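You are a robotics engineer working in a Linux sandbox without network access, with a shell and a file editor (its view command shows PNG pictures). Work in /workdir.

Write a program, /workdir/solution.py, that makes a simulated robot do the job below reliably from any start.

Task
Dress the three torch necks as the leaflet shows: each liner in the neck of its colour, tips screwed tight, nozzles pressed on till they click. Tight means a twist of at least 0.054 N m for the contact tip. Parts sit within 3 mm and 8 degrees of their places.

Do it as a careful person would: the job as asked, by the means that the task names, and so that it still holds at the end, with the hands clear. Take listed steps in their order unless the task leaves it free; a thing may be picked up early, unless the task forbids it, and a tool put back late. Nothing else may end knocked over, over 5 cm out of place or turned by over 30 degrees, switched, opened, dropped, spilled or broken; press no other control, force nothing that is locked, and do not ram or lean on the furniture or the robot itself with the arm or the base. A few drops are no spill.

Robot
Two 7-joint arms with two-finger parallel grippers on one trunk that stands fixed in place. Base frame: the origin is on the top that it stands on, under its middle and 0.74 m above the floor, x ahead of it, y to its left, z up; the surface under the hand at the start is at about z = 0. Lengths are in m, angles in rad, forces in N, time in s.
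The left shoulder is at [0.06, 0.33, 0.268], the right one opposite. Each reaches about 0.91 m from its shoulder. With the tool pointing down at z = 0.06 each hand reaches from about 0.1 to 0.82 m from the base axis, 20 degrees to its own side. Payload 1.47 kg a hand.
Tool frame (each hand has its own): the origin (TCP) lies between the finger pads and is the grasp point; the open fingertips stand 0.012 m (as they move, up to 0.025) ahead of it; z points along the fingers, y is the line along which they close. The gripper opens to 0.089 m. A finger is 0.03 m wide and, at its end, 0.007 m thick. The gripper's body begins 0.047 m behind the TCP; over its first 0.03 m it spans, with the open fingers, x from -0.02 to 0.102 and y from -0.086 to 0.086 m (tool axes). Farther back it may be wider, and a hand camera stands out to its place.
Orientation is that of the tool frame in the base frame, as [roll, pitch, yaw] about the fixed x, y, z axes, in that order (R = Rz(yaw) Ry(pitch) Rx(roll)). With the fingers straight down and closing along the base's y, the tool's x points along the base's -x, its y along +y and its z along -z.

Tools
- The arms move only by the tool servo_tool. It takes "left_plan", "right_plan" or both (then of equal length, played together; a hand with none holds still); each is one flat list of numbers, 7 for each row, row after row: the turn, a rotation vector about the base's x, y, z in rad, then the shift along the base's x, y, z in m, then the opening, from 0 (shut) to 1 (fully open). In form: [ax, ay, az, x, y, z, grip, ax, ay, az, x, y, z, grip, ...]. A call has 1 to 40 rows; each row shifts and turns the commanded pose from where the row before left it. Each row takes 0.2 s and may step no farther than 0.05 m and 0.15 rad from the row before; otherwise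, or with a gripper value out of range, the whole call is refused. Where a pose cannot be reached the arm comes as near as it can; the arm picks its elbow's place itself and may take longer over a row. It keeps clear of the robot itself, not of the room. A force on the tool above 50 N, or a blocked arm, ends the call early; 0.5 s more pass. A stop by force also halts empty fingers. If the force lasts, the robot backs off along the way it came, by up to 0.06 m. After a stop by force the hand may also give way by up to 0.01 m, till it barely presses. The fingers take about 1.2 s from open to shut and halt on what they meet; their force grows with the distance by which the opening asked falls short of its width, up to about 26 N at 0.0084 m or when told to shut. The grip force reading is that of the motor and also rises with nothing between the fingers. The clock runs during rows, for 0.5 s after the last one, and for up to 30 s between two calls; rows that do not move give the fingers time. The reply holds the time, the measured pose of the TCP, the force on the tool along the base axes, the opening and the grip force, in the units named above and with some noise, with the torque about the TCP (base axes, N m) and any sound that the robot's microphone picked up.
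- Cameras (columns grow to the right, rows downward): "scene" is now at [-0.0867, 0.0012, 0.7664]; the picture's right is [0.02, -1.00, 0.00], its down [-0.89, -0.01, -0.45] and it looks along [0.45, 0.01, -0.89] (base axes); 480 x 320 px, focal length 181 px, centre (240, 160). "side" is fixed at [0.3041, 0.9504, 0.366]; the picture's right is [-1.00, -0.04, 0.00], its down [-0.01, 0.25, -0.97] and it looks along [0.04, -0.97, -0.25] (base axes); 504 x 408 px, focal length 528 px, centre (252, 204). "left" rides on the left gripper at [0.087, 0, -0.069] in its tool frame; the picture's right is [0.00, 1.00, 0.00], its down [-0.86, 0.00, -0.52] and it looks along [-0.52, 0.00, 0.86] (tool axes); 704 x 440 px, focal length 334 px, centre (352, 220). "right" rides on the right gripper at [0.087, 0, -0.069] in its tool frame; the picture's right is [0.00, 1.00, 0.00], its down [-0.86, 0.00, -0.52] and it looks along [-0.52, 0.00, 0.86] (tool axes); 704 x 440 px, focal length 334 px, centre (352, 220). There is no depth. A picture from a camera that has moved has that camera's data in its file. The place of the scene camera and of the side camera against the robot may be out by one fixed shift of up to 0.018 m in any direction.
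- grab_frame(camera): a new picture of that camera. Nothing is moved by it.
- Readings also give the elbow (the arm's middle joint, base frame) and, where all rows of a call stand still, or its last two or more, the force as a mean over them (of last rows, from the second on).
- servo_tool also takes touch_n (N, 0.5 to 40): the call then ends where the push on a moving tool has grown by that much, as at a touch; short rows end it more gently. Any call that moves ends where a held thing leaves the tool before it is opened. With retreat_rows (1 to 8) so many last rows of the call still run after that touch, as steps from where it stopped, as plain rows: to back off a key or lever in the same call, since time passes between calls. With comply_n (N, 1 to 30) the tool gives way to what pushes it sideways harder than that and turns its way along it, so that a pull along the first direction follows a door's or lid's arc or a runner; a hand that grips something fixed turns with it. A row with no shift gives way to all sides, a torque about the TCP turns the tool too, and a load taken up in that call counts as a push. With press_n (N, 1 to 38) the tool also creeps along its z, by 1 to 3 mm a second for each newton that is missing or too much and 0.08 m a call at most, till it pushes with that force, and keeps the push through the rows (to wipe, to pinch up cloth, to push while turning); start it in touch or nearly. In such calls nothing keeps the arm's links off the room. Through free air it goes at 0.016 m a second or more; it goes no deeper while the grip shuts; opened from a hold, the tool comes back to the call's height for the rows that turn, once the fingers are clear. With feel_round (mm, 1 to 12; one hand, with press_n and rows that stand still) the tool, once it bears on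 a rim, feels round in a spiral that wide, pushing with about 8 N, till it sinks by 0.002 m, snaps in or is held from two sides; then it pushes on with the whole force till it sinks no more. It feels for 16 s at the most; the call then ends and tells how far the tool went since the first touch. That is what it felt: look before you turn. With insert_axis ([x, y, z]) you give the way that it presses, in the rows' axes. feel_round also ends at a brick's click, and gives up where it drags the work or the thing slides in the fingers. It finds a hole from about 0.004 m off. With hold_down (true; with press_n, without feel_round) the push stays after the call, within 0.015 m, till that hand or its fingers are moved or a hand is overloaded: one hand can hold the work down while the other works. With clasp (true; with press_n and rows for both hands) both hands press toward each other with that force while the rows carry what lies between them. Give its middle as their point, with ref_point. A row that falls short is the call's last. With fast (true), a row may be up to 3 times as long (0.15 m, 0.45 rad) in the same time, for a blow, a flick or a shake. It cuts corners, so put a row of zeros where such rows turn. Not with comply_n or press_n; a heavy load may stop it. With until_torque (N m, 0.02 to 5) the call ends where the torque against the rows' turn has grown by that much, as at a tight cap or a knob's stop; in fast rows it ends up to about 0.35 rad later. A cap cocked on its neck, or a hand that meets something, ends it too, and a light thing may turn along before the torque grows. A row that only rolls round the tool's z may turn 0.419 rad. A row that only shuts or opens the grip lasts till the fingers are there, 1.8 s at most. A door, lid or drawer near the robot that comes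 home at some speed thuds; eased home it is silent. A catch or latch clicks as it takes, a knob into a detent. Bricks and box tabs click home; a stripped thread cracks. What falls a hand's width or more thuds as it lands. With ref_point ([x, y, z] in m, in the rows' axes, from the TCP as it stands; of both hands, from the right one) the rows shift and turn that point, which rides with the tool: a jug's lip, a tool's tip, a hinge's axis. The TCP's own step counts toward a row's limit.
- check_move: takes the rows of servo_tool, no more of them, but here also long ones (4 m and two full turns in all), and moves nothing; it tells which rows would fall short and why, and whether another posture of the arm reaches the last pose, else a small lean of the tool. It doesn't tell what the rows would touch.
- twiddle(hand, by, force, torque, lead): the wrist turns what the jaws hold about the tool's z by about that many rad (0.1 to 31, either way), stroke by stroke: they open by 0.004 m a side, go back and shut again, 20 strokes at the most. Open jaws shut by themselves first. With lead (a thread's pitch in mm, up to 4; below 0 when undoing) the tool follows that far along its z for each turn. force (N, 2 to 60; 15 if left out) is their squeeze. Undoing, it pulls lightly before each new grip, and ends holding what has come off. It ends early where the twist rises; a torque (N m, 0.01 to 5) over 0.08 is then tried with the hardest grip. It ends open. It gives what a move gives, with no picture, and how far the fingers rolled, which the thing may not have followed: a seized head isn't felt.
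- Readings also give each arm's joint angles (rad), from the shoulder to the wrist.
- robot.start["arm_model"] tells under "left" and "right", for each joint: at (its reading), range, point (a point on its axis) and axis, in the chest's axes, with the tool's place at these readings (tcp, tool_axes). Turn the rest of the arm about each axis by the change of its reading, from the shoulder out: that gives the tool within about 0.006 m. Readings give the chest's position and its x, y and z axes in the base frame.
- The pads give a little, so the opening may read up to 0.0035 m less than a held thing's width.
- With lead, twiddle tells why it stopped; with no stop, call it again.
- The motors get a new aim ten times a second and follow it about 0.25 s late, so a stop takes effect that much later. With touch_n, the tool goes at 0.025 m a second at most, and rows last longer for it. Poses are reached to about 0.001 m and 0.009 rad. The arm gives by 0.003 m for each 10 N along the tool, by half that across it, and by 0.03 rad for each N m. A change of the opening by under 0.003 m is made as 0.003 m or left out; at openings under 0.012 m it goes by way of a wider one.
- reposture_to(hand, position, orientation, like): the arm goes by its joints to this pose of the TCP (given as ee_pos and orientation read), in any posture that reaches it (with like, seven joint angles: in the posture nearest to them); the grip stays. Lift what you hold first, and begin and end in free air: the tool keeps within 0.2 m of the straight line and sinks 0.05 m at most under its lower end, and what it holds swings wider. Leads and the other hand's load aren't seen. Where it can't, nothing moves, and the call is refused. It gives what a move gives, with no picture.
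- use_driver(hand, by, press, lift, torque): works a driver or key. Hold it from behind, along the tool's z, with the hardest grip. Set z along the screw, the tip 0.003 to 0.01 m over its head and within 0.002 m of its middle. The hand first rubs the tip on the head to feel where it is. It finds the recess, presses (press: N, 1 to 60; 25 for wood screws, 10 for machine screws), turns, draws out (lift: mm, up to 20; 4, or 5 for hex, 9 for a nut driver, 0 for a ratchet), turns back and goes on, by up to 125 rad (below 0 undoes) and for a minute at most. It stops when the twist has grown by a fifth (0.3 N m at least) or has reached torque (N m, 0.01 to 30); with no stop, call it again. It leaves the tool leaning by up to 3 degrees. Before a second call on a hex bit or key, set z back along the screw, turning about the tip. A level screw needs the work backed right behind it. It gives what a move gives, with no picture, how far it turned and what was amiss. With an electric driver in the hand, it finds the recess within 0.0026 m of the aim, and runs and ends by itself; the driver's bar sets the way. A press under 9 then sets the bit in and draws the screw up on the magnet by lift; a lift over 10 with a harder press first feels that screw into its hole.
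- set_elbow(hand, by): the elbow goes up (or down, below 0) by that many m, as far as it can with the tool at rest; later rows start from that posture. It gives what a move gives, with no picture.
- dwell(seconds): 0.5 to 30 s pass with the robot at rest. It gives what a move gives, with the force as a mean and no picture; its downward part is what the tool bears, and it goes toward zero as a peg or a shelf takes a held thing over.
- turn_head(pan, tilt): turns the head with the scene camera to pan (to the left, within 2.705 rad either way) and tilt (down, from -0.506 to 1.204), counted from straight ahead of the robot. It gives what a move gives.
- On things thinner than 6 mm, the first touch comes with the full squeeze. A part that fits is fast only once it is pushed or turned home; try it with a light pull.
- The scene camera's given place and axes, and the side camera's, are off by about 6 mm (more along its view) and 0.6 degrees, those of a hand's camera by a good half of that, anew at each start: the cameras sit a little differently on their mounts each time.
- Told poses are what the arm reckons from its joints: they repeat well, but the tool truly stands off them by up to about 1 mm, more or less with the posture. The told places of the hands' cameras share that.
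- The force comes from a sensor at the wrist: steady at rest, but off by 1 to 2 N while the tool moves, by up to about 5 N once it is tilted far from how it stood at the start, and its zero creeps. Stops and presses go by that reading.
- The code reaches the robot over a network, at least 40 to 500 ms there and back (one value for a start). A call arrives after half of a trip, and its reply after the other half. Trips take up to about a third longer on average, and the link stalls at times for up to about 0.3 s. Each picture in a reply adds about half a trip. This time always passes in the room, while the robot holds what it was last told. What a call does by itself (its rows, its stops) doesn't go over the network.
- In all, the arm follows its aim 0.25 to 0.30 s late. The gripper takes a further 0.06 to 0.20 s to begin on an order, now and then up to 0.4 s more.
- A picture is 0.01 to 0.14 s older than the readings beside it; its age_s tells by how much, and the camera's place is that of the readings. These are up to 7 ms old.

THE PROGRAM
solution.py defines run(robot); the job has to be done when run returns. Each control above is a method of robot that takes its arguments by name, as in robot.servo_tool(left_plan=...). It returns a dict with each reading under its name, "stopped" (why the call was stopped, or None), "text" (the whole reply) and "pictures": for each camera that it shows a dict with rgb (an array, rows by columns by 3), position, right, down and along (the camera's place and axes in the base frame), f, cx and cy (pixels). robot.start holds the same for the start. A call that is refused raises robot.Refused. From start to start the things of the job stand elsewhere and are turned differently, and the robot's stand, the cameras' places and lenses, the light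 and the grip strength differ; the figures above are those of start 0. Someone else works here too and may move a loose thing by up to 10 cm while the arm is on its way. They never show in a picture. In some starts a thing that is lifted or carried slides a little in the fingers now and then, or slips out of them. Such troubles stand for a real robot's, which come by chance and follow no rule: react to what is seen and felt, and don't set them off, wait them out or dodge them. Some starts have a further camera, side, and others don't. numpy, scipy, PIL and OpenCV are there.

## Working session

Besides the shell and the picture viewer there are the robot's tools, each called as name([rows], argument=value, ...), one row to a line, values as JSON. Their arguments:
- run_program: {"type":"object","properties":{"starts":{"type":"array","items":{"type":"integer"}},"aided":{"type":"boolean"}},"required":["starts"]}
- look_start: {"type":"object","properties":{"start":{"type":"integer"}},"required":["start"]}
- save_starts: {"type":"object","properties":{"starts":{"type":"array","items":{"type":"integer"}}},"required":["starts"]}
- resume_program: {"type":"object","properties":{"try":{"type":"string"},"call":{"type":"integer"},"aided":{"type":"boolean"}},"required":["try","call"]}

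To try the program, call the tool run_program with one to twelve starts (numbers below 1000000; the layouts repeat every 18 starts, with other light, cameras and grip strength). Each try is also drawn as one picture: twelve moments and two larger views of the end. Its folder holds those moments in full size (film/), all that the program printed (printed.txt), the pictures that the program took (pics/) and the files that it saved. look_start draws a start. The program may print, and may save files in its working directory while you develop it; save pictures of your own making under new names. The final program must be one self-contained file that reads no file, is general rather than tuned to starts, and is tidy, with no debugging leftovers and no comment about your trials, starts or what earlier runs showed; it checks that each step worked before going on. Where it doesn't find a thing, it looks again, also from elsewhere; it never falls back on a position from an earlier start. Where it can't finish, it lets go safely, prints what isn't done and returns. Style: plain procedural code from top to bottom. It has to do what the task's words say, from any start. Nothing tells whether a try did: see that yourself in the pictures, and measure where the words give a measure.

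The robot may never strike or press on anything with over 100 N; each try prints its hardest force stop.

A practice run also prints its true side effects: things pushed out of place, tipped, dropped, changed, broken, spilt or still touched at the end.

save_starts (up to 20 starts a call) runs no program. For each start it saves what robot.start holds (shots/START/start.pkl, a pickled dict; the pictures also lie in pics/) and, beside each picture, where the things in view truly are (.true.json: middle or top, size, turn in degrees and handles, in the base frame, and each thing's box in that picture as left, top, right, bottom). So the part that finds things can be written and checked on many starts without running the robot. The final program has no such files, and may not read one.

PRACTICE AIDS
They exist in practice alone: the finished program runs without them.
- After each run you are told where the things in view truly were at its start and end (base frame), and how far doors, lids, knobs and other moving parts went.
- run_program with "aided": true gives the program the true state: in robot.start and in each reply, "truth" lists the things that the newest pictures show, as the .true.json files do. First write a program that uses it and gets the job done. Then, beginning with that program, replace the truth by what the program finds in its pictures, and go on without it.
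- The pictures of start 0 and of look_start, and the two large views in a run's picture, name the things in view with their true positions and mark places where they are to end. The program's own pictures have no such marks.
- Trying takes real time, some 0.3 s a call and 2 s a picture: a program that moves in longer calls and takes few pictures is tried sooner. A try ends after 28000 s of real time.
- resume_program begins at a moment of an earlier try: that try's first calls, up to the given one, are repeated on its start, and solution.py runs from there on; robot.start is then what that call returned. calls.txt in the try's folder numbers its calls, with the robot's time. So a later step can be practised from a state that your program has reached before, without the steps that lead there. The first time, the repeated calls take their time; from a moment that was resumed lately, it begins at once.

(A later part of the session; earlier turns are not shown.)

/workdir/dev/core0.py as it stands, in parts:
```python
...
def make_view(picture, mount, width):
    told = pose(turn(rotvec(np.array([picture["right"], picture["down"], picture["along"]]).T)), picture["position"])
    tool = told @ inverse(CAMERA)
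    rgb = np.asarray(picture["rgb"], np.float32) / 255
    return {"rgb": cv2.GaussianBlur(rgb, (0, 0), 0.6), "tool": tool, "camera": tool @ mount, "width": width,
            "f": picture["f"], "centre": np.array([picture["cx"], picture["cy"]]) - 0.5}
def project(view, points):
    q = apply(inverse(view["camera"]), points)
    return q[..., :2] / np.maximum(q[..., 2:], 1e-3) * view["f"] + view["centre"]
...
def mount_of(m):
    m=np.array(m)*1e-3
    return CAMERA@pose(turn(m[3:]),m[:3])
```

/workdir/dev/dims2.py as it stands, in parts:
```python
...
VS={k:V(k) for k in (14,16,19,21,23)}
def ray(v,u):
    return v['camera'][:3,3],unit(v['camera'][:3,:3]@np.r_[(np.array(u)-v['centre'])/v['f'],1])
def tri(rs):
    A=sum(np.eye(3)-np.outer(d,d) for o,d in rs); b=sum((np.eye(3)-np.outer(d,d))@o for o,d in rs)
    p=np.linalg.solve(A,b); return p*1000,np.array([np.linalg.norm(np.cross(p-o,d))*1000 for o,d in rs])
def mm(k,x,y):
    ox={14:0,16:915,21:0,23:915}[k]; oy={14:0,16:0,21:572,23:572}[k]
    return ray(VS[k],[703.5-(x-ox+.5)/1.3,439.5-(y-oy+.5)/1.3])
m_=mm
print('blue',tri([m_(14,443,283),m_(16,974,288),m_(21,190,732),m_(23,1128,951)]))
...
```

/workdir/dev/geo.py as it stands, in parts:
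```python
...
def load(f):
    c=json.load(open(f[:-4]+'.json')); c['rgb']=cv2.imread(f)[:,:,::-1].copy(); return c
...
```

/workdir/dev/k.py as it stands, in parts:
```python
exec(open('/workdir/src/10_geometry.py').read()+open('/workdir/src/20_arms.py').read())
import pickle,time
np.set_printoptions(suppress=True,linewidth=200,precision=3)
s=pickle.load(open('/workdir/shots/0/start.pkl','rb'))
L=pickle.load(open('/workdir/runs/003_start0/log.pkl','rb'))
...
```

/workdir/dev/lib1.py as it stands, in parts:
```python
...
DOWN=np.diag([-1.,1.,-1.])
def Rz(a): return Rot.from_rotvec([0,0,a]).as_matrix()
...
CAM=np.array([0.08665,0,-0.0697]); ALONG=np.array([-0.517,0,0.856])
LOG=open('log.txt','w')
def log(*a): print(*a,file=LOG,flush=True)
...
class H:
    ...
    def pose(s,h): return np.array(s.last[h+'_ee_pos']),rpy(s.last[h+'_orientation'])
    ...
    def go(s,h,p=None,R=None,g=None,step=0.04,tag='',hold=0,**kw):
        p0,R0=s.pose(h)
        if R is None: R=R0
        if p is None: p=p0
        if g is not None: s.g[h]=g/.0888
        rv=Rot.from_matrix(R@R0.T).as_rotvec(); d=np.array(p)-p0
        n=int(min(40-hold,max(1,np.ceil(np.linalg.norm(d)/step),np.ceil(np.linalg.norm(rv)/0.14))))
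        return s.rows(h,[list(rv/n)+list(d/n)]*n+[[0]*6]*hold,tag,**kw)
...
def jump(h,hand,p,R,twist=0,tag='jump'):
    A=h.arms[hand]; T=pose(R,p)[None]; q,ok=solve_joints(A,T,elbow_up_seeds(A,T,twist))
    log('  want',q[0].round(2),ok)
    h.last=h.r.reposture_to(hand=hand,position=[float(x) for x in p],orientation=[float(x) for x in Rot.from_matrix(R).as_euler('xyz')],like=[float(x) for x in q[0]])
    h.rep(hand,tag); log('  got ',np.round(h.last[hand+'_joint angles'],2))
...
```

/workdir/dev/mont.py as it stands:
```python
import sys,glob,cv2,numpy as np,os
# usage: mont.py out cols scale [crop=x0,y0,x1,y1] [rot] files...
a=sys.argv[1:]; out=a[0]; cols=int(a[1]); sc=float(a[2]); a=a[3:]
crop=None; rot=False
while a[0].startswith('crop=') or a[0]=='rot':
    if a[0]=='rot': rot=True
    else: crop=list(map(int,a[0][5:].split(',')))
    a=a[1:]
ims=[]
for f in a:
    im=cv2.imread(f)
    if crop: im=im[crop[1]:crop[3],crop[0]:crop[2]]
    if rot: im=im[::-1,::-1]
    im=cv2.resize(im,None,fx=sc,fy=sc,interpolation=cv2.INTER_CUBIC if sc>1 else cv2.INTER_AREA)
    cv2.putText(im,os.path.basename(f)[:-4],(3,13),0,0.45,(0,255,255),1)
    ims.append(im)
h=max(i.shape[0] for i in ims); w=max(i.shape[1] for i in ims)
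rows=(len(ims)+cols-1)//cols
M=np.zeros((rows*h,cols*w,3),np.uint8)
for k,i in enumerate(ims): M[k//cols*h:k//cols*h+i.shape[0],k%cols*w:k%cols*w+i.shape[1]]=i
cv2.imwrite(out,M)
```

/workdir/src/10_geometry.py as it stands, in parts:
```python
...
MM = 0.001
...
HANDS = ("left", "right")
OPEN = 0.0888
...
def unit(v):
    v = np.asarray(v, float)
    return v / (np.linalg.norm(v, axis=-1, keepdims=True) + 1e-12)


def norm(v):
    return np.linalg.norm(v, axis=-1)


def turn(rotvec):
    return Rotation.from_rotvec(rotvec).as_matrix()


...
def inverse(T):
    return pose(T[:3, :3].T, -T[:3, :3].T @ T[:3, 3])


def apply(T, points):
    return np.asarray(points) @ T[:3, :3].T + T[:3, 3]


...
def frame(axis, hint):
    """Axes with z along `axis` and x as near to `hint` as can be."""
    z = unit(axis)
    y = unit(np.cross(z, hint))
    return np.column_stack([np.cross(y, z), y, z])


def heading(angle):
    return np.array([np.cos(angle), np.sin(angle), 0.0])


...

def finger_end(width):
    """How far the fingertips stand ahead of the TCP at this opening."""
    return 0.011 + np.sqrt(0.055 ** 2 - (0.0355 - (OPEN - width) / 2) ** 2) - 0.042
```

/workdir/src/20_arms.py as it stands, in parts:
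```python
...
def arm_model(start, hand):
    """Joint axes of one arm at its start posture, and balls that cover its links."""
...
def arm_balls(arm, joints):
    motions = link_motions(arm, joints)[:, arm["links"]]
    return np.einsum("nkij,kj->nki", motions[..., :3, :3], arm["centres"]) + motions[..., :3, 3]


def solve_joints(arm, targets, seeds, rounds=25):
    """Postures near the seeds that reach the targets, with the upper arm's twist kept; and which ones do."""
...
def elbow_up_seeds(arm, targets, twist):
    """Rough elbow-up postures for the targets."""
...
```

View /workdir/v/m.png

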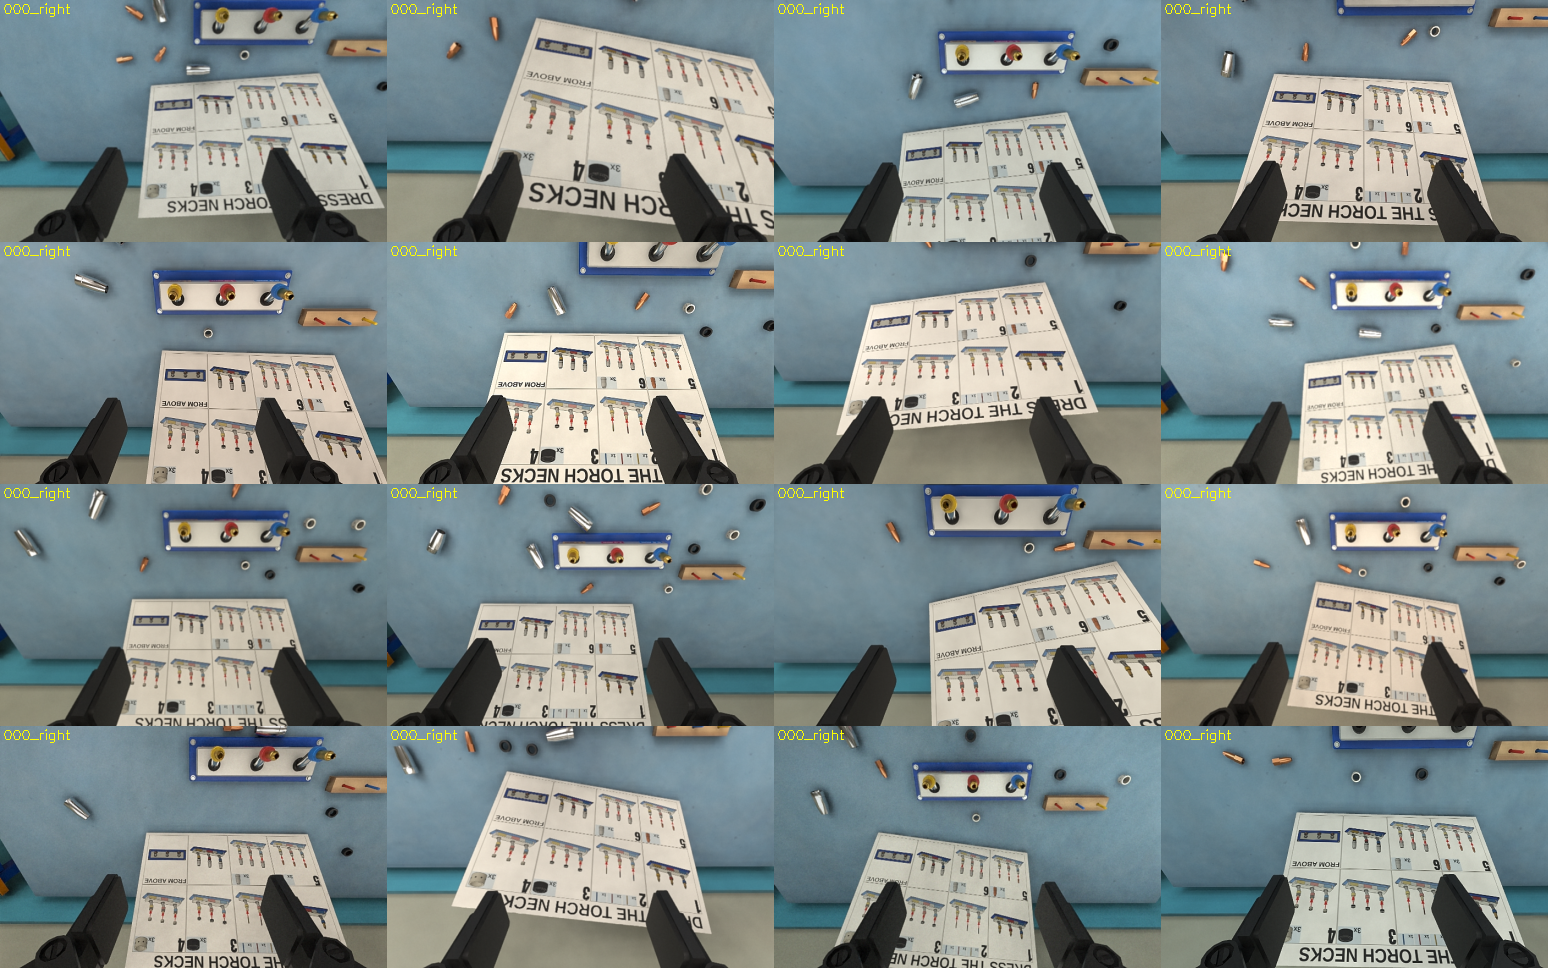

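```bash
cd /workdir; python - <<'EOF'
import re
s=open('src/10_geometry.py').read()
i=s.index('def finger_end')
s=s[:i]+'''def box(T, low, high):
    """A box between two corners given in the axes of T: its pose and its half sizes."""
    low, high = np.array(low, float), np.array(high, float)
    return T @ pose(p=(low + high) / 2), np.abs(high - low) / 2


def stack(boxes):
    return np.array([b[0] for b in boxes]), np.array([b[1] for b in boxes])


def point_gaps(points, boxes):
    """Distance of each point from each box."""
    poses, halves = stack(boxes)
    local = np.einsum("...mi,mij->...mj", points[..., None, :] - poses[:, :3, 3], poses[:, :3, :3])
    outside = np.abs(local) - halves
    return norm(np.maximum(outside, 0)) + np.minimum(outside.max(-1), 0)


def box_gaps(frames, carried, boxes):
    """Least gap between the boxes and the boxes carried square in each of the frames (separating axes)."""
    own_poses, own_halves = stack(carried)
    gaps = np.full(len(frames), 1.0)
    own = frames[:, :3, :3].transpose(0, 2, 1)
    reach = (norm(own_poses[:, :3, 3]) + norm(own_halves)).max()
    distances = point_gaps(frames[:, :3, 3], boxes)
    for (T, half), distance in zip(boxes, distances.T):
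        near = distance < reach + 0.04
        a, b = own[near], T[:3, :3].T
        crossed = unit(np.cross(a[:, :, None], b[None, None]).reshape(-1, 9, 3))
        axes = np.concatenate([a, np.broadcast_to(b, a.shape), crossed], axis=1)
        local = axes @ a.transpose(0, 2, 1)
        apart = np.abs(axes @ (frames[near, :3, 3] - T[:3, 3])[..., None] + local @ own_poses[:, :3, 3].T)
        apart -= np.abs(local) @ own_halves.T + (np.abs(axes @ b.T) @ half)[..., None]
        apart[norm(axes) < 0.5] = -1
        gaps[near] = np.minimum(gaps[near], apart.max(1).min(1))
    return gaps


def behind_boxes(eye, points, boxes):
    """Which points are hidden from the eye by one of the boxes."""
    hidden = np.zeros(points.shape[:-1], bool)
    for T, half in boxes:
        start = apply(inverse(T), eye)
        ray = apply(inverse(T), points) - start + 1e-12
        a, b = (-half - start) / ray, (half - start) / ray
        hidden |= np.maximum(np.minimum(a, b).max(-1), 0) < np.minimum(np.maximum(a, b).min(-1), 1)
    return hidden


def behind_balls(eye, points, centres, radii):
    hidden = np.zeros(points.shape[:-1], bool)
    ray = points - eye
    length = norm(ray)
    for centre, radius in zip(centres - eye, radii):
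        along = ray @ centre / length
        hidden |= (along > 0) & (along - radius < length) & (centre @ centre - along ** 2 < radius ** 2)
    return hidden
'''
open('src/10_geometry.py','w').write(s)
s=open('src/20_arms.py').read()
if 'def finger_end' not in s:
    s+='''

def finger_end(width):
    """How far the fingertips stand ahead of the TCP at this opening."""
    return np.sqrt(0.055 ** 2 - (0.035465 - (OPEN - min(width, OPEN)) / 2) ** 2) - 0.0299


def finger_boxes(width):
    """The two fingers with their ribs, in the tool frame."""
    boxes = []
    for side in (1, -1):
        tip = pose(p=(0, side * width / 2, finger_end(width)))
        boxes.append(box(tip, [-16 * MM, 0, 0], np.array([16, side * 7, -42]) * MM))
        boxes.append(box(tip, np.array([-8, side * 7, -12]) * MM, np.array([8, side * 14, -42]) * MM))
    return boxes


def gripper_boxes(width):
    """Fingers, links, body, camera and wrist flange, in the tool frame."""
    end, half, origin = finger_end(width) / MM, width / MM / 2, np.eye(4)
    links = 62 + 0.56 * half
    corners = [([-18, -half - 34, end - 40], [18, half + 34, end - 66]), ([-20, -links, end - 60], [20, links, -105]),
               ([-40, -42, -75], [40, 42, -155]), ([35, -26, -47], [104, 26, -105]), ([-62, -25, -120], [0, 25, -170])]
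    return finger_boxes(width) + [box(origin, np.array(a) * MM, np.array(b) * MM) for a, b in corners]
'''
    open('src/20_arms.py','w').write(s)
EOF
cat > dev/exp7.py <<'EOF'

def shot(h,hand,D,tag):
    r=h.r.grab_frame(camera=hand); D.append((tag,hand,{k:v for k,v in h.last.items() if k not in('truth','pictures')},r['pictures'][hand]))
def campose(pt,az,el,d):
    along=-(np.cos(el)*heading(az)+np.sin(el)*Z); right=np.cross(Z,heading(az))*-1
    C=pose(np.c_[right,np.cross(along,right),along],np.array(pt)-along*d)
    t=0.54314; CAMERA=pose(np.array([[0,1,0],[-np.cos(t),0,-np.sin(t)],[-np.sin(t),0,np.cos(t)]]).T,[0.08665,0,-0.0697])
    return C@inverse(CAMERA)
def run(robot):
    h=H(robot); L='left'; R='right'; h.arms={k:arm_model(robot.start,k) for k in HANDS}; D=[]
    jump(h,R,[.3,-.4,.36],Rz(2.5)@DOWN)
    for hand,s in((L,1),(R,-1)):
        for (pt,az,el,d),w in ((((.42,.3,0),0.,1.4,.46),.0888),(((.36,.08,0),1.2,1.25,.48),.045),(((.12,.12,0),0.,1.1,.5),.03),(((.25,.42,0),-.7,1.2,.48),.0888)):
            T=campose([pt[0],s*pt[1],0],s*az,el,d); log(T[:3,3],T[:3,2])
            jump(h,hand,T[:3,3],T[:3,:3]); h.go(hand,g=w); shot(h,hand,D,'survey')
        jump(h,hand,[.3,s*.4,.36],Rz(-s*2.5)@DOWN)
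    if robot.start['right_ee_pos'][0]>.462 and robot.start['right_ee_pos'][0]<.463:
        T=campose([.3,.12,.33],-np.pi/2,.15,.33); jump(h,R,T[:3,3],T[:3,:3])
        for yaw,w in((np.pi/2,.0888),(np.pi/2,.04),(np.pi/2,.005),(np.pi,.03),(-np.pi/2+.3,.03)):
            jump(h,L,[.3,.12,.25],Rz(yaw)@DOWN); h.go(L,g=w); shot(h,R,D,'gripper')
        jump(h,L,[.3,.4,.36],Rz(-2.5)@DOWN)
        T=campose([0,0,.2],-.5,.4,.45); jump(h,R,T[:3,3],T[:3,:3]); shot(h,R,D,'mast')
        T=campose([0.03,-.15,.0],0.1,.9,.35); jump(h,R,T[:3,3],T[:3,:3]); shot(h,R,D,'base')
    pickle.dump((robot.start['arm_model'],D),open('data.pkl','wb'))
EOF
cat src/10_geometry.py src/20_arms.py dev/lib1.py dev/exp7.py > solution.py
cat > /tmp/t.py <<'EOF'
exec(open('/workdir/solution.py').read().replace("LOG=open('log.txt','w')","import sys;LOG=sys.stdout"))
s=pickle.load(open('shots/0/start.pkl','rb')); A={k:arm_model(s,k) for k in HANDS}
for hand,sg in(('left',1),('right',-1)):
  for (pt,az,el,d) in (((.42,.3,0),0.,1.4,.46),((.36,.08,0),1.2,1.25,.48),((.12,.12,0),0.,1.1,.5),((.25,.42,0),-.7,1.2,.48)):
    T=campose([pt[0],sg*pt[1],0],sg*az,el,d)[None]; q,ok=solve_joints(A[hand],T,elbow_up_seeds(A[hand],T,0)); print(T[0,:3,3].round(2),T[0,:3,2].round(2),T[0,:3,0].round(2),q.round(2),ok)
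for a in(([.3,.12,.33],-np.pi/2,.15,.33),([0,0,.2],-.5,.4,.45),([0.03,-.15,.0],0.1,.9,.35)):
    hand='right';T=campose(*a)[None]; q,ok=solve_joints(A[hand],T,elbow_up_seeds(A[hand],T,0)); print(T[0,:3,3].round(2),T[0,:3,2].round(2),T[0,:3,0].round(2),q.round(2),ok)
EOF
OMP_NUM_THREADS=1 python /tmp/t.py
```

```text
[0.44 0.3  0.36] [ 0.36  0.   -0.93] [0.93 0.   0.36] [[ 0.1  -0.62  0.    2.35 -0.04  1.04  0.11]] [ True]
[0.39 0.16 0.37] [ 0.08  0.21 -0.98] [0.35 0.91 0.22] [[ 0.62 -0.31  0.    1.96 -0.22  1.55  1.84]] [ True]
[0.27 0.12 0.37] [ 0.07  0.   -1.  ] [1.   0.   0.07] [[ 0.84 -0.65  0.    2.22 -0.05  1.53  0.84]] [ True]
[0.33 0.36 0.36] [ 0.13 -0.11 -0.99] [ 0.75 -0.63  0.17] [[-0.22 -0.8   0.    2.34  0.14  1.5  -0.92]] [ True]
[ 0.44 -0.3   0.36] [ 0.36  0.   -0.93] [0.93 0.   0.36] [[ 0.1  -0.62  0.    2.35 -0.04  1.04  0.11]] [ True]
[ 0.39 -0.16  0.37] [ 0.08 -0.21 -0.98] [ 0.35 -0.91  0.22] [[ 0.62 -0.31  0.    1.96 -0.22  1.55  1.84]] [ True]
[ 0.27 -0.12  0.37] [ 0.07  0.   -1.  ] [1.   0.   0.07] [[ 0.84 -0.65  0.    2.22 -0.05  1.53  0.84]] [ True]
[ 0.33 -0.36  0.36] [ 0.13  0.11 -0.99] [0.75 0.63 0.17] [[-0.22 -0.8   0.    2.34  0.14  1.5  -0.92]] [ True]
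[ 0.3 -0.1  0.4] [-0.    0.77 -0.64] [ 0.   -0.64 -0.77] [[ 0.23 -0.82  0.    2.48  0.88  1.34  1.65]] [ True]
[ 0.27 -0.15  0.37] [-0.52  0.28 -0.81] [ 0.71 -0.39 -0.59] [[ 0.3  -0.4   0.    2.08  0.46  1.9   0.85]] [ True]
[ 0.15 -0.14  0.22] [-0.13 -0.01 -0.99] [ 0.99  0.1  -0.13] [[ 1.01 -0.89  0.    2.76  0.1   1.35  0.89]] [ True]
```

run_program(starts=[0,20,29,33,31], aided=true)

```text
start 0: the program ran to its end; ended at 74 s after 48 calls; force stops 0; side effects: none; picture: runs/007_start0/film.png
truly, at the start (base frame, m): blue wire liner middle [0.405, 0.3, 0.029], turned -90.0 degrees; insulator ring middle [0.471, -0.028, 0.006], turned 171.0 degrees; gas diffuser middle [0.512, 0.34, 0.007], turned 4.0 degrees; red wire liner middle [0.405, 0.25, 0.029], turned -90.0 degrees; insulator ring middle [0.235, 0.213, 0.006], turned 19.0 degrees; gas diffuser middle [0.465, 0.307, 0.007], turned 158.0 degrees; yellow wire liner middle [0.405, 0.35, 0.029], turned -90.0 degrees; insulator ring middle [0.254, 0.375, 0.006], turned 44.0 degrees; gas diffuser middle [0.474, 0.145, 0.007], turned 175.0 degrees; contact tip middle [0.183, 0.0, 0.006], turned -104.0 degrees; plated nozzle middle [0.361, -0.248, 0.013], turned 172.0 degrees; contact tip middle [0.261, -0.163, 0.006], turned 114.0 degrees; plated nozzle middle [0.109, -0.22, 0.013], turned -59.0 degrees; contact tip middle [0.18, -0.356, 0.006], turned -160.0 degrees; plated nozzle middle [0.293, 0.012, 0.013], turned 71.0 degrees; leaflet middle [0.614, 0.065, 0.133], turned -87.0 degrees
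truly, at the end (base frame, m): blue wire liner middle [0.405, 0.3, 0.029], turned -90.0 degrees; insulator ring middle [0.471, -0.028, 0.006], turned 171.0 degrees; gas diffuser middle [0.512, 0.34, 0.007], turned 4.0 degrees; red wire liner middle [0.405, 0.25, 0.029], turned -90.0 degrees; insulator ring middle [0.235, 0.213, 0.006], turned 19.0 degrees; gas diffuser middle [0.465, 0.307, 0.007], turned 158.0 degrees; yellow wire liner middle [0.405, 0.35, 0.029], turned -90.0 degrees; insulator ring middle [0.254, 0.375, 0.006], turned 44.0 degrees; gas diffuser middle [0.474, 0.145, 0.007], turned 175.0 degrees; contact tip middle [0.183, 0.0, 0.006], turned -104.0 degrees; plated nozzle middle [0.361, -0.248, 0.013], turned 172.0 degrees; contact tip middle [0.261, -0.163, 0.006], turned 114.0 degrees; plated nozzle middle [0.109, -0.22, 0.013], turned -59.0 degrees; contact tip middle [0.18, -0.356, 0.006], turned -160.0 degrees; plated nozzle middle [0.293, 0.012, 0.013], turned 71.0 degrees

start 20: the program ran to its end; ended at 39 s after 27 calls; force stops 0; side effects: none; picture: runs/007_start20/film.png
truly, at the start (base frame, m): blue wire liner middle [0.305, 0.25, 0.029], turned -90.0 degrees; insulator ring middle [0.093, 0.011, 0.006], turned -86.0 degrees; gas diffuser middle [0.054, 0.214, 0.007], turned 115.0 degrees; red wire liner middle [0.305, 0.2, 0.029], turned -90.0 degrees; insulator ring middle [0.115, 0.198, 0.006], turned -164.0 degrees; gas diffuser middle [0.261, 0.204, 0.007], turned 71.0 degrees; yellow wire liner middle [0.305, 0.3, 0.029], turned -90.0 degrees; insulator ring middle [0.257, 0.381, 0.006], turned -71.0 degrees; gas diffuser middle [0.219, 0.194, 0.007], turned 133.0 degrees; contact tip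 middle [0.407, -0.164, 0.006], turned -5.0 degrees; plated nozzle middle [0.002, -0.183, 0.013], turned -40.0 degrees; contact tip middle [0.159, -0.106, 0.006], turned -57.0 degrees; plated nozzle middle [0.339, 0.094, 0.013], turned 133.0 degrees; contact tip middle [0.446, -0.255, 0.006], turned -50.0 degrees; plated nozzle middle [0.237, -0.223, 0.013], turned -33.0 degrees; leaflet middle [0.518, 0.105, 0.133], turned -99.0 degrees
truly, at the end (base frame, m): blue wire liner middle [0.305, 0.25, 0.029], turned -90.0 degrees; insulator ring middle [0.093, 0.011, 0.006], turned -86.0 degrees; gas diffuser middle [0.054, 0.214, 0.007], turned 115.0 degrees; red wire liner middle [0.305, 0.2, 0.029], turned -90.0 degrees; insulator ring middle [0.115, 0.198, 0.006], turned -164.0 degrees; gas diffuser middle [0.261, 0.204, 0.007], turned 71.0 degrees; yellow wire liner middle [0.305, 0.3, 0.029], turned -90.0 degrees; insulator ring middle [0.257, 0.381, 0.006], turned -71.0 degrees; gas diffuser middle [0.219, 0.194, 0.007], turned 133.0 degrees; contact tip middle [0.407, -0.164, 0.006], turned -5.0 degrees; plated nozzle middle [0.002, -0.183, 0.013], turned -40.0 degrees; contact tip middle [0.159, -0.106, 0.006], turned -57.0 degrees; plated nozzle middle [0.339, 0.094, 0.013], turned 133.0 degrees; contact tip middle [0.446, -0.255, 0.006], turned -50.0 degrees; plated nozzle middle [0.237, -0.223, 0.013], turned -33.0 degrees

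start 29: the program ran to its end; ended at 40 s after 27 calls; force stops 0; side effects: none; picture: runs/007_start29/film.png
truly, at the start (base frame, m): blue wire liner middle [0.355, 0.15, 0.029], turned -90.0 degrees; insulator ring middle [0.225, -0.1, 0.006], turned 30.0 degrees; gas diffuser middle [0.371, -0.035, 0.007], turned -62.0 degrees; red wire liner middle [0.355, 0.1, 0.029], turned -90.0 degrees; insulator ring middle [0.253, 0.148, 0.006], turned -92.0 degrees; gas diffuser middle [0.213, -0.02, 0.007], turned 180.0 degrees; yellow wire liner middle [0.355, 0.2, 0.029], turned -90.0 degrees; insulator ring middle [0.146, 0.122, 0.006], turned 11.0 degrees; gas diffuser middle [0.297, 0.257, 0.007], turned -144.0 degrees; contact tip middle [0.371, 0.036, 0.006], turned -77.0 degrees; plated nozzle middle [0.023, -0.245, 0.013], turned 156.0 degrees; contact tip middle [0.343, -0.302, 0.006], turned 20.0 degrees; plated nozzle middle [0.215, -0.275, 0.013], turned -42.0 degrees; contact tip middle [0.206, -0.489, 0.006], turned 121.0 degrees; plated nozzle middle [0.211, -0.193, 0.013], turned -158.0 degrees; leaflet middle [0.545, -0.024, 0.133], turned -76.0 degrees
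truly, at the end (base frame, m): blue wire liner middle [0.355, 0.15, 0.029], turned -90.0 degrees; insulator ring middle [0.225, -0.1, 0.006], turned 30.0 degrees; gas diffuser middle [0.371, -0.035, 0.007], turned -62.0 degrees; red wire liner middle [0.355, 0.1, 0.029], turned -90.0 degrees; insulator ring middle [0.253, 0.148, 0.006], turned -92.0 degrees; gas diffuser middle [0.213, -0.02, 0.007], turned 180.0 degrees; yellow wire liner middle [0.355, 0.2, 0.029], turned -90.0 degrees; insulator ring middle [0.146, 0.122, 0.006], turned 11.0 degrees; gas diffuser middle [0.297, 0.257, 0.007], turned -144.0 degrees; contact tip middle [0.371, 0.036, 0.006], turned -77.0 degrees; plated nozzle middle [0.023, -0.245, 0.013], turned 156.0 degrees; contact tip middle [0.343, -0.302, 0.006], turned 20.0 degrees; plated nozzle middle [0.215, -0.275, 0.013], turned -42.0 degrees; contact tip middle [0.206, -0.489, 0.006], turned 121.0 degrees; plated nozzle middle [0.211, -0.193, 0.013], turned -158.0 degrees

start 33: the program ran to its end; ended at 41 s after 27 calls; force stops 0; side effects: none; picture: runs/007_start33/film.png
truly, at the start (base frame, m): blue wire liner middle [0.405, 0.1, 0.029], turned -90.0 degrees; insulator ring middle [0.095, 0.123, 0.006], turned -145.0 degrees; gas diffuser middle [0.213, -0.137, 0.007], turned 89.0 degrees; red wire liner middle [0.405, 0.05, 0.029], turned -90.0 degrees; insulator ring middle [0.341, 0.051, 0.006], turned -69.0 degrees; gas diffuser middle [0.443, -0.139, 0.007], turned -109.0 degrees; yellow wire liner middle [0.405, 0.15, 0.029], turned -90.0 degrees; insulator ring middle [0.264, -0.155, 0.006], turned 50.0 degrees; gas diffuser middle [0.352, 0.201, 0.007], turned -155.0 degrees;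 contact tip middle [0.181, -0.241, 0.006], turned 168.0 degrees; plated nozzle middle [0.259, -0.406, 0.013], turned 16.0 degrees; contact tip middle [0.194, -0.188, 0.006], turned 33.0 degrees; plated nozzle middle [0.156, -0.108, 0.013], turned 50.0 degrees; contact tip middle [0.329, -0.355, 0.006], turned 17.0 degrees; plated nozzle middle [0.403, -0.519, 0.013], turned 0.0 degrees; leaflet middle [0.617, -0.212, 0.133], turned -99.0 degrees
truly, at the end (base frame, m): blue wire liner middle [0.405, 0.1, 0.029], turned -90.0 degrees; insulator ring middle [0.095, 0.123, 0.006], turned -145.0 degrees; gas diffuser middle [0.213, -0.137, 0.007], turned 89.0 degrees; red wire liner middle [0.405, 0.05, 0.029], turned -90.0 degrees; insulator ring middle [0.341, 0.051, 0.006], turned -69.0 degrees; gas diffuser middle [0.443, -0.139, 0.007], turned -109.0 degrees; yellow wire liner middle [0.405, 0.15, 0.029], turned -90.0 degrees; insulator ring middle [0.264, -0.155, 0.006], turned 50.0 degrees; gas diffuser middle [0.352, 0.201, 0.007], turned -155.0 degrees; contact tip middle [0.181, -0.241, 0.006], turned 168.0 degrees; plated nozzle middle [0.259, -0.406, 0.013], turned 16.0 degrees; contact tip middle [0.194, -0.188, 0.006], turned 33.0 degrees; plated nozzle middle [0.156, -0.108, 0.013], turned 50.0 degrees; contact tip middle [0.329, -0.355, 0.006], turned 17.0 degrees; plated nozzle middle [0.403, -0.519, 0.013], turned 0.0 degrees

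start 31: the program ran to its end; ended at 45 s after 27 calls; force stops 0; side effects: none; picture: runs/007_start31/film.png
truly, at the start (base frame, m): blue wire liner middle [0.355, 0.2, 0.029], turned -90.0 degrees; insulator ring middle [0.422, 0.161, 0.006], turned -129.0 degrees; gas diffuser middle [0.09, 0.004, 0.007], turned 157.0 degrees; red wire liner middle [0.355, 0.15, 0.029], turned -90.0 degrees; insulator ring middle [0.536, 0.247, 0.006], turned 33.0 degrees; gas diffuser middle [0.329, 0.379, 0.007], turned 10.0 degrees; yellow wire liner middle [0.355, 0.25, 0.029], turned -90.0 degrees; insulator ring middle [0.146, 0.029, 0.006], turned -73.0 degrees; gas diffuser middle [0.228, 0.104, 0.007], turned -4.0 degrees; contact tip middle [0.166, -0.075, 0.006], turned -20.0 degrees; plated nozzle middle [0.252, -0.029, 0.013], turned -91.0 degrees; contact tip middle [0.249, -0.099, 0.006], turned 88.0 degrees; plated nozzle middle [0.414, -0.451, 0.013], turned 40.0 degrees; contact tip middle [0.062, -0.146, 0.006], turned 30.0 degrees; plated nozzle middle [0.196, -0.16, 0.013], turned -10.0 degrees; leaflet middle [0.577, -0.089, 0.133], turned -90.0 degrees
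truly, at the end (base frame, m): blue wire liner middle [0.355, 0.2, 0.029], turned -90.0 degrees; insulator ring middle [0.422, 0.161, 0.006], turned -129.0 degrees; gas diffuser middle [0.09, 0.004, 0.007], turned 157.0 degrees; red wire liner middle [0.355, 0.15, 0.029], turned -90.0 degrees; insulator ring middle [0.536, 0.247, 0.006], turned 33.0 degrees; gas diffuser middle [0.329, 0.379, 0.007], turned 10.0 degrees; yellow wire liner middle [0.355, 0.25, 0.029], turned -90.0 degrees; insulator ring middle [0.146, 0.029, 0.006], turned -73.0 degrees; gas diffuser middle [0.228, 0.104, 0.007], turned -4.0 degrees; contact tip middle [0.166, -0.075, 0.006], turned -20.0 degrees; plated nozzle middle [0.252, -0.029, 0.013], turned -91.0 degrees; contact tip middle [0.249, -0.099, 0.006], turned 88.0 degrees; plated nozzle middle [0.414, -0.451, 0.013], turned 40.0 degrees; contact tip middle [0.062, -0.146, 0.006], turned 30.0 degrees; plated nozzle middle [0.196, -0.16, 0.013], turned -10.0 degrees
```

```bash
cd /workdir; cat > dev/ov.py <<'EOF'
import pickle,glob
for f in sorted(glob.glob('/workdir/src/[12]*.py')): exec(open(f).read())
exec(open('/workdir/dev/core0.py').read().split('\n',1)[1])
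def drawbox(im,view,b,col=(0,255,0)):
    T,h=b; C=np.array([[i,j,k] for i in(-1,1) for j in(-1,1) for k in(-1,1)])
    uv=project(view,apply(T,C*h))
    for i in range(8):
        for j in range(i):
            if abs(C[i]-C[j]).sum()==2: cv2.line(im,tuple(((uv[i]*2+.5)).astype(int)),tuple((uv[j]*2+.5).astype(int)),col,1,cv2.LINE_AA)
def drawball(im,view,c,r):
    q=apply(inverse(view['camera']),c)
    if q[2]>r+.02: cv2.circle(im,tuple((project(view,c)*2).astype(int)),int(2*view['f']*r/np.sqrt(q@q-r*r)),(0,0,255),1,cv2.LINE_AA)
am,D=pickle.load(open('runs/007_start0/data.pkl','rb'))
st=pickle.load(open('shots/0/start.pkl','rb')); arms={k:arm_model(st,k) for k in HANDS}
M={'right':mount_of([2.12,2.68,5.47,3.02,-4.67,2.33]),'left':mount_of([-2.59,2.63,-1.52,4.79,0.69,-1.8])}
ims=[]
for tag,hand,r,p in D:
    if tag=='survey': continue
    v=make_view(p,M[hand],0); im=cv2.resize(np.ascontiguousarray(p['rgb'][...,::-1]),None,fx=2,fy=2,interpolation=cv2.INTER_CUBIC)
    im=(255*(im/255.)**.6).astype(np.uint8)
    T=pose(Rotation.from_euler('xyz',r['left_orientation']).as_matrix(),r['left_ee_pos'])
    if tag=='gripper':
        for b in gripper_boxes(r['left_grip_width']): drawbox(im,v,(T@b[0],b[1]))
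    for k in HANDS:
        for c,rad in zip(arm_balls(arms[k],r[k+'_joint angles'])[0],arms[k]['radii']): drawball(im,v,c,rad)
    if tag!='gripper': drawbox(im,v,box(np.eye(4),[-.03,-.02,0],[.02,.02,.7]))
    ims.append(im[::-1,::-1])
cv2.imwrite('v/m.png',np.hstack([i[150:750,480:930] for i in ims[:5] if 1][:4]))
cv2.imwrite('v/n.png',cv2.resize(np.hstack(ims[5:]),None,fx=.6,fy=.6,interpolation=cv2.INTER_AREA))
EOF
OMP_NUM_THREADS=1 python dev/ov.py
```

```text
(no output)
```

View /workdir/v/m.png

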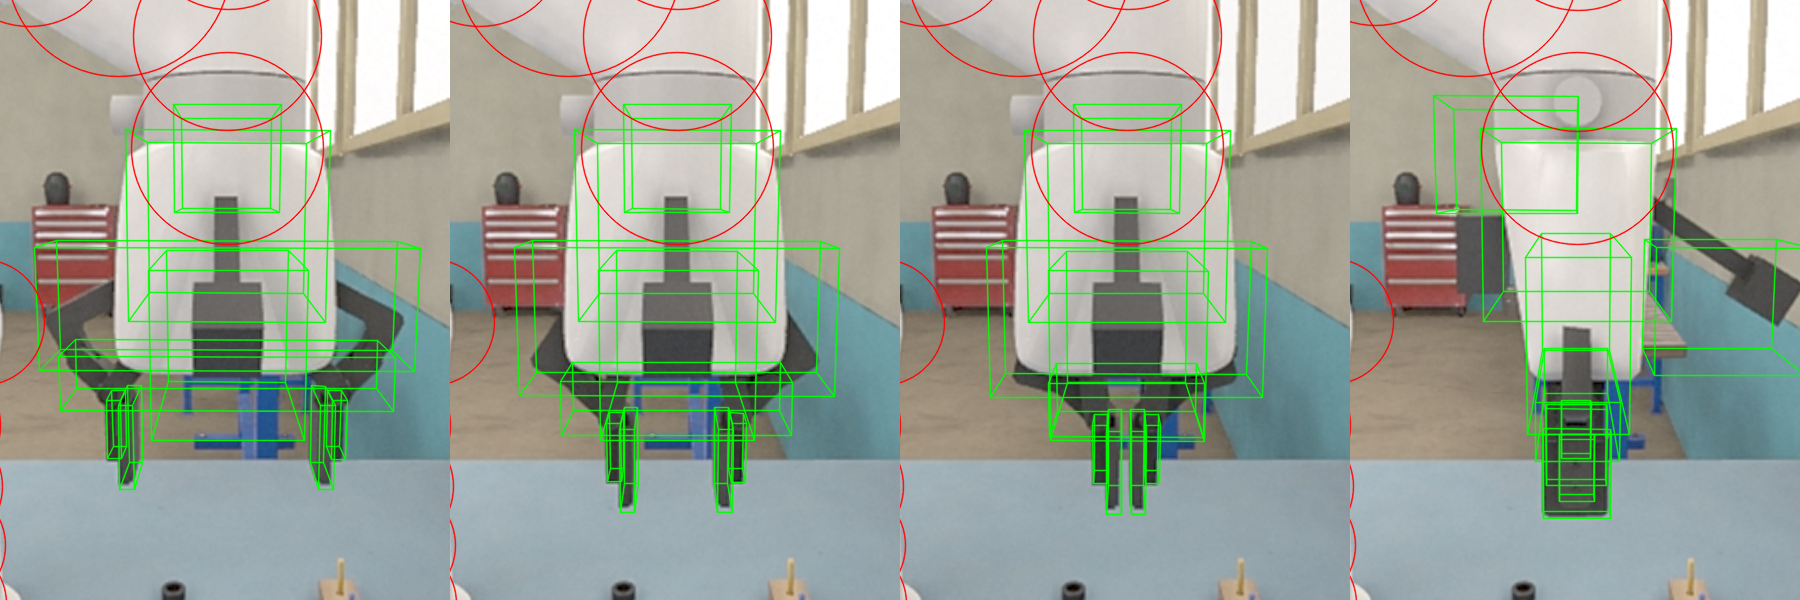

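View /workdir/v/n.png

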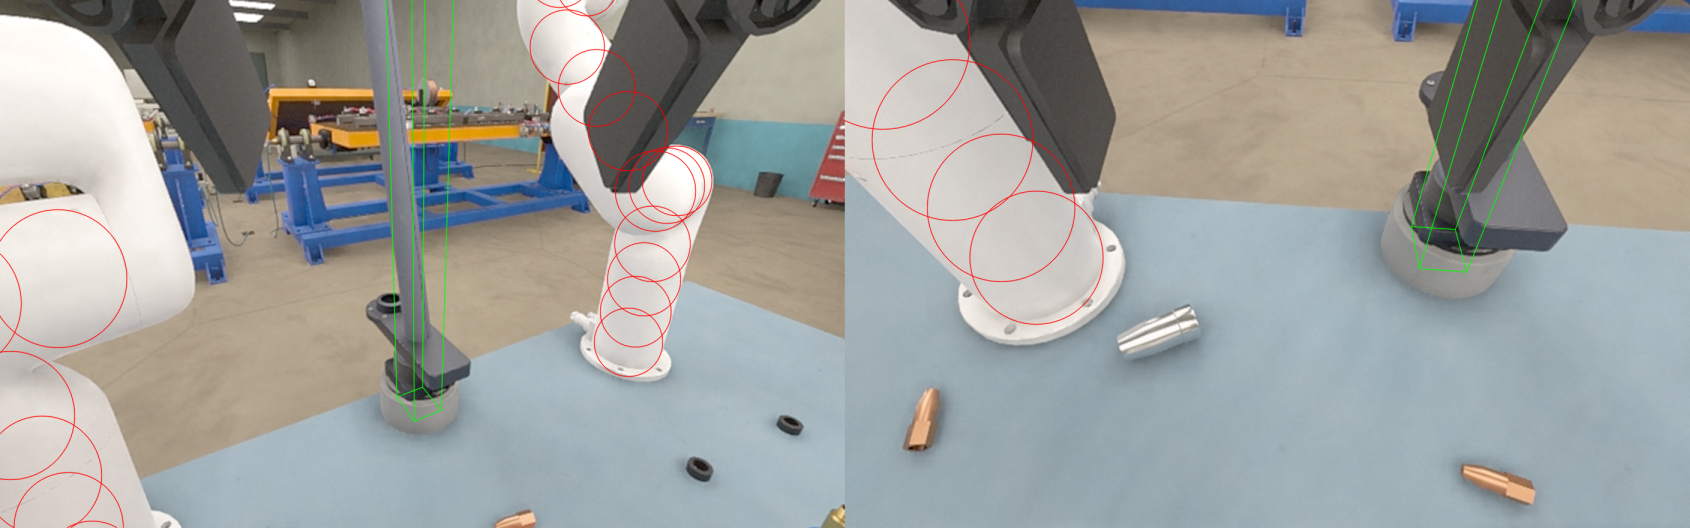

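```bash
cd /workdir; python - <<'EOF'
s=open('src/20_arms.py').read()
i=s.index('def gripper_boxes')
s=s[:i]+'''def gripper_boxes(width):
    """Fingers, links, body and camera, in the tool frame."""
    end, half = finger_end(width) / MM, width / MM / 2
    links = 55 + 0.72 * half
    corners = [([-17, -half - 24, end - 42], [17, half + 24, end - 54]),
               ([-19, -half - 36, end - 54], [19, half + 36, end - 70]),
               ([-18, -links, end - 66], [18, links, -102]),
               ([-28, -55, -55], [28, 55, -90]), ([-40, -55, -90], [40, 55, -155]),
               ([68, -17, -60], [105, 17, -102]), ([30, -8, -80], [85, 8, -132]), ([-59, -22, -78], [-30, 22, -120])]
    return finger_boxes(width) + [box(np.eye(4), np.array(a) * MM, np.array(b) * MM) for a, b in corners]


def stand_boxes(arms):
    """The camera mast and the flanges that the arms stand on."""
    boxes = [box(pose(turn(angle * Z)), [-0.042, -0.018, 0], [0.042, 0.018, 0.06]) for angle in np.radians([0, 45, 90, 135])]
    boxes.append(box(np.eye(4), [-0.09, -0.05, 0.06], [0.06, 0.05, 0.12]))
    boxes.append(box(pose(turn(-0.12 * Y)), [-0.02, -0.025, 0.1], [0.035, 0.025, 0.85]))
    for arm in arms.values():
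        for angle in np.radians([0, 30, 60, 90, 120, 150]):
            boxes.append(box(pose(turn(angle * Z), arm["points"][0] * [1, 1, 0]), [-0.076, -0.021, 0], [0.076, 0.021, 0.01]))
    return boxes
'''
open('src/20_arms.py','w').write(s)
s=open('dev/ov.py').read()
s=s.replace("if tag!='gripper': drawbox(im,v,box(np.eye(4),[-.03,-.02,0],[.02,.02,.7]))","if tag!='gripper': V.append(v);[drawbox(im,v,b) for b in stand_boxes(arms)]").replace("ims=[]","ims=[];V=[]")
s=s.replace("    for k in HANDS:\n        for c","    for k in HANDS*(tag!='gripper'):\n        for c")
s+='''
def ray(v,u):
    uv=np.array([703.5-u[0]/1.2,439.5-u[1]/1.2]); return v['camera'][:3,3],unit(v['camera'][:3,:3]@np.r_[(uv-v['centre'])/v['f'],1])
def tri(a,b):
    A=0;B=0
    for o,d in(ray(V[0],a),ray(V[1],(b[0]-845,b[1]))): M=np.eye(3)-np.outer(d,d);A=A+M;B=B+M@o
    return (np.linalg.solve(A,B)*1000).round()
print(tri((437,378),(1475,232)),tri((469,362),(1565,228)))
'''
open('dev/ov.py','w').write(s)
EOF
OMP_NUM_THREADS=1 python dev/ov.py; python - <<'EOF'
import cv2,numpy as np
a=cv2.imread('/workdir/v/m.png');b=cv2.imread('/workdir/v/n.png')
a=cv2.resize(a,None,fx=b.shape[1]/a.shape[1],fy=b.shape[1]/a.shape[1],interpolation=cv2.INTER_AREA)
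cv2.imwrite('/workdir/v/m.png',np.vstack([a[:500,:b.shape[1]],b[:,:a.shape[1]]]))
EOF
```

```text
[170. -84. 198.] [ 77.  17. 114.]
```

View /workdir/v/m.png

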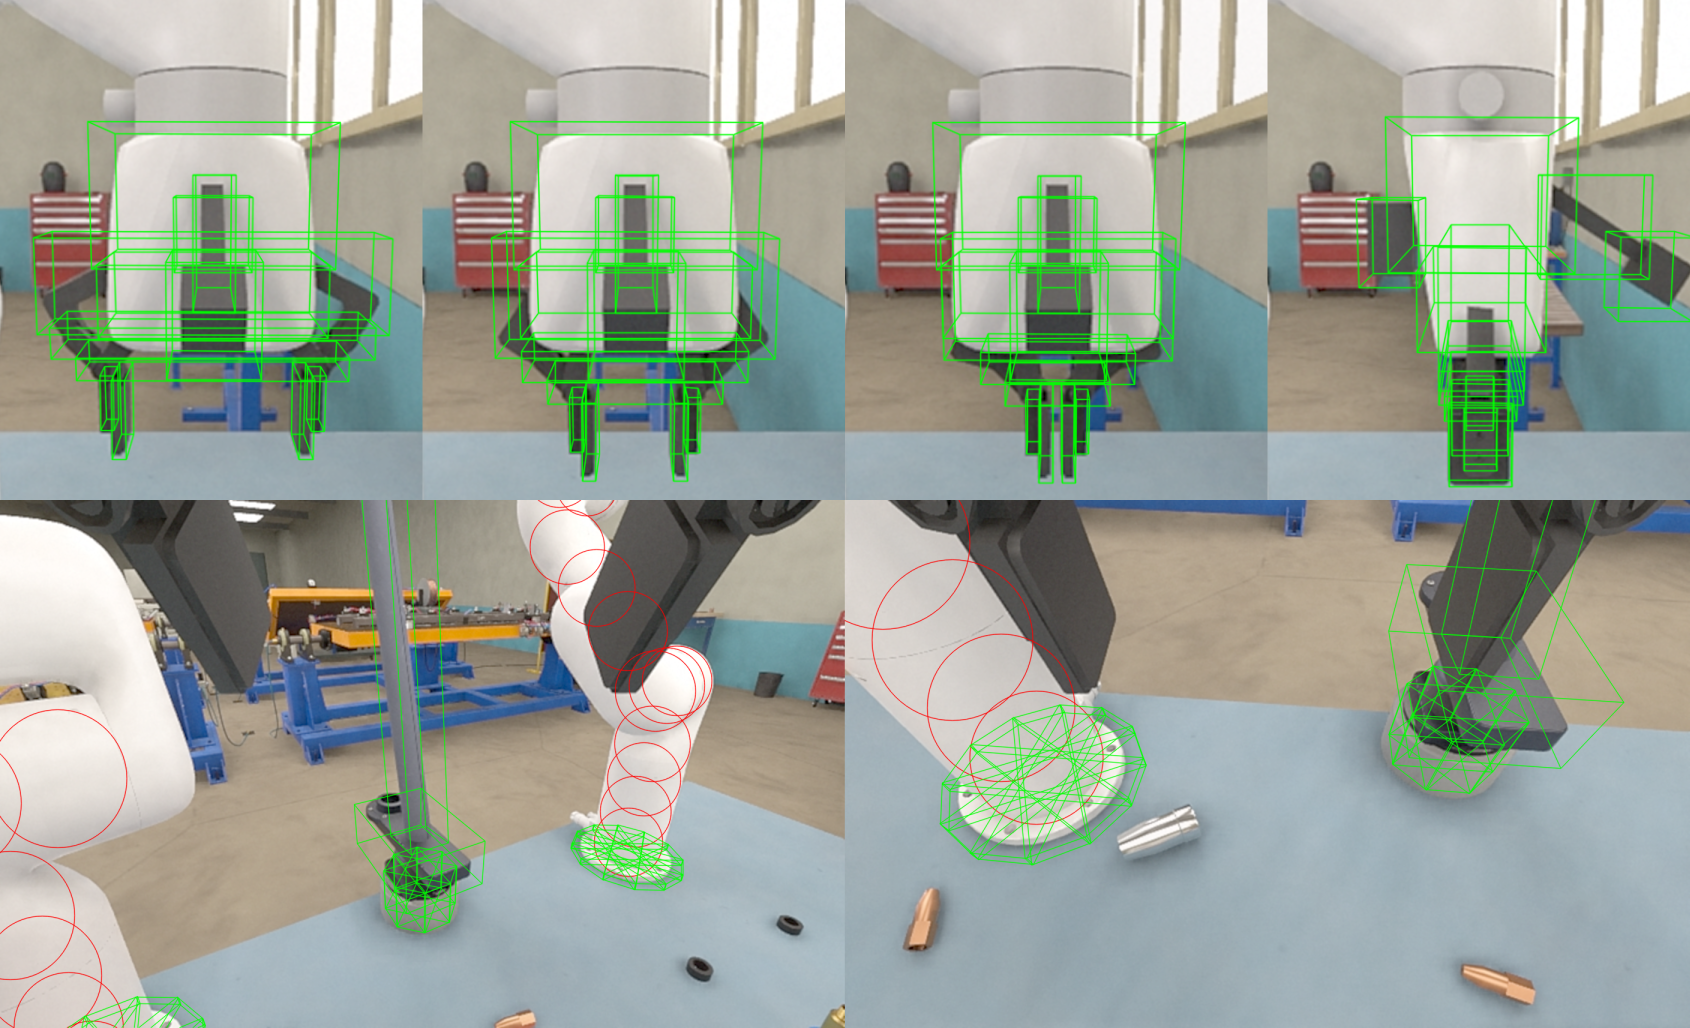

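```bash
cd /workdir; python - <<'EOF'
s=open('src/20_arms.py').read()
i=s.index('def stand_boxes')
s=s[:i]+'''def disc_boxes(centre, radius, height):
    """Four boxes that together cover an upright cylinder."""
    corner = np.array([radius, 0.42 * radius, 0])
    return [box(pose(turn(k * np.pi / 4 * Z), centre), -corner, corner + height * Z) for k in range(4)]


def stand_boxes(arms):
    """The camera mast and the flanges that the arms stand on."""
    boxes = disc_boxes(np.zeros(3), 0.05, 0.055)
    boxes.append(box(np.eye(4), [-0.09, -0.04, 0.05], [0.06, 0.045, 0.105]))
    boxes.append(box(pose(turn(-0.12 * Y)), [-0.03, -0.025, 0.1], [0.025, 0.025, 0.85]))
    for arm in arms.values():
        boxes += disc_boxes(arm["points"][0] * [1, 1, 0], 0.068, 0.01)
    return boxes
'''
open('src/20_arms.py','w').write(s)
EOF
python dev/mont.py v/m.png 3 0.8 rot $(ls runs/007_start29/pics/*.png | grep -v 000_)
```

```text
(no output)
```

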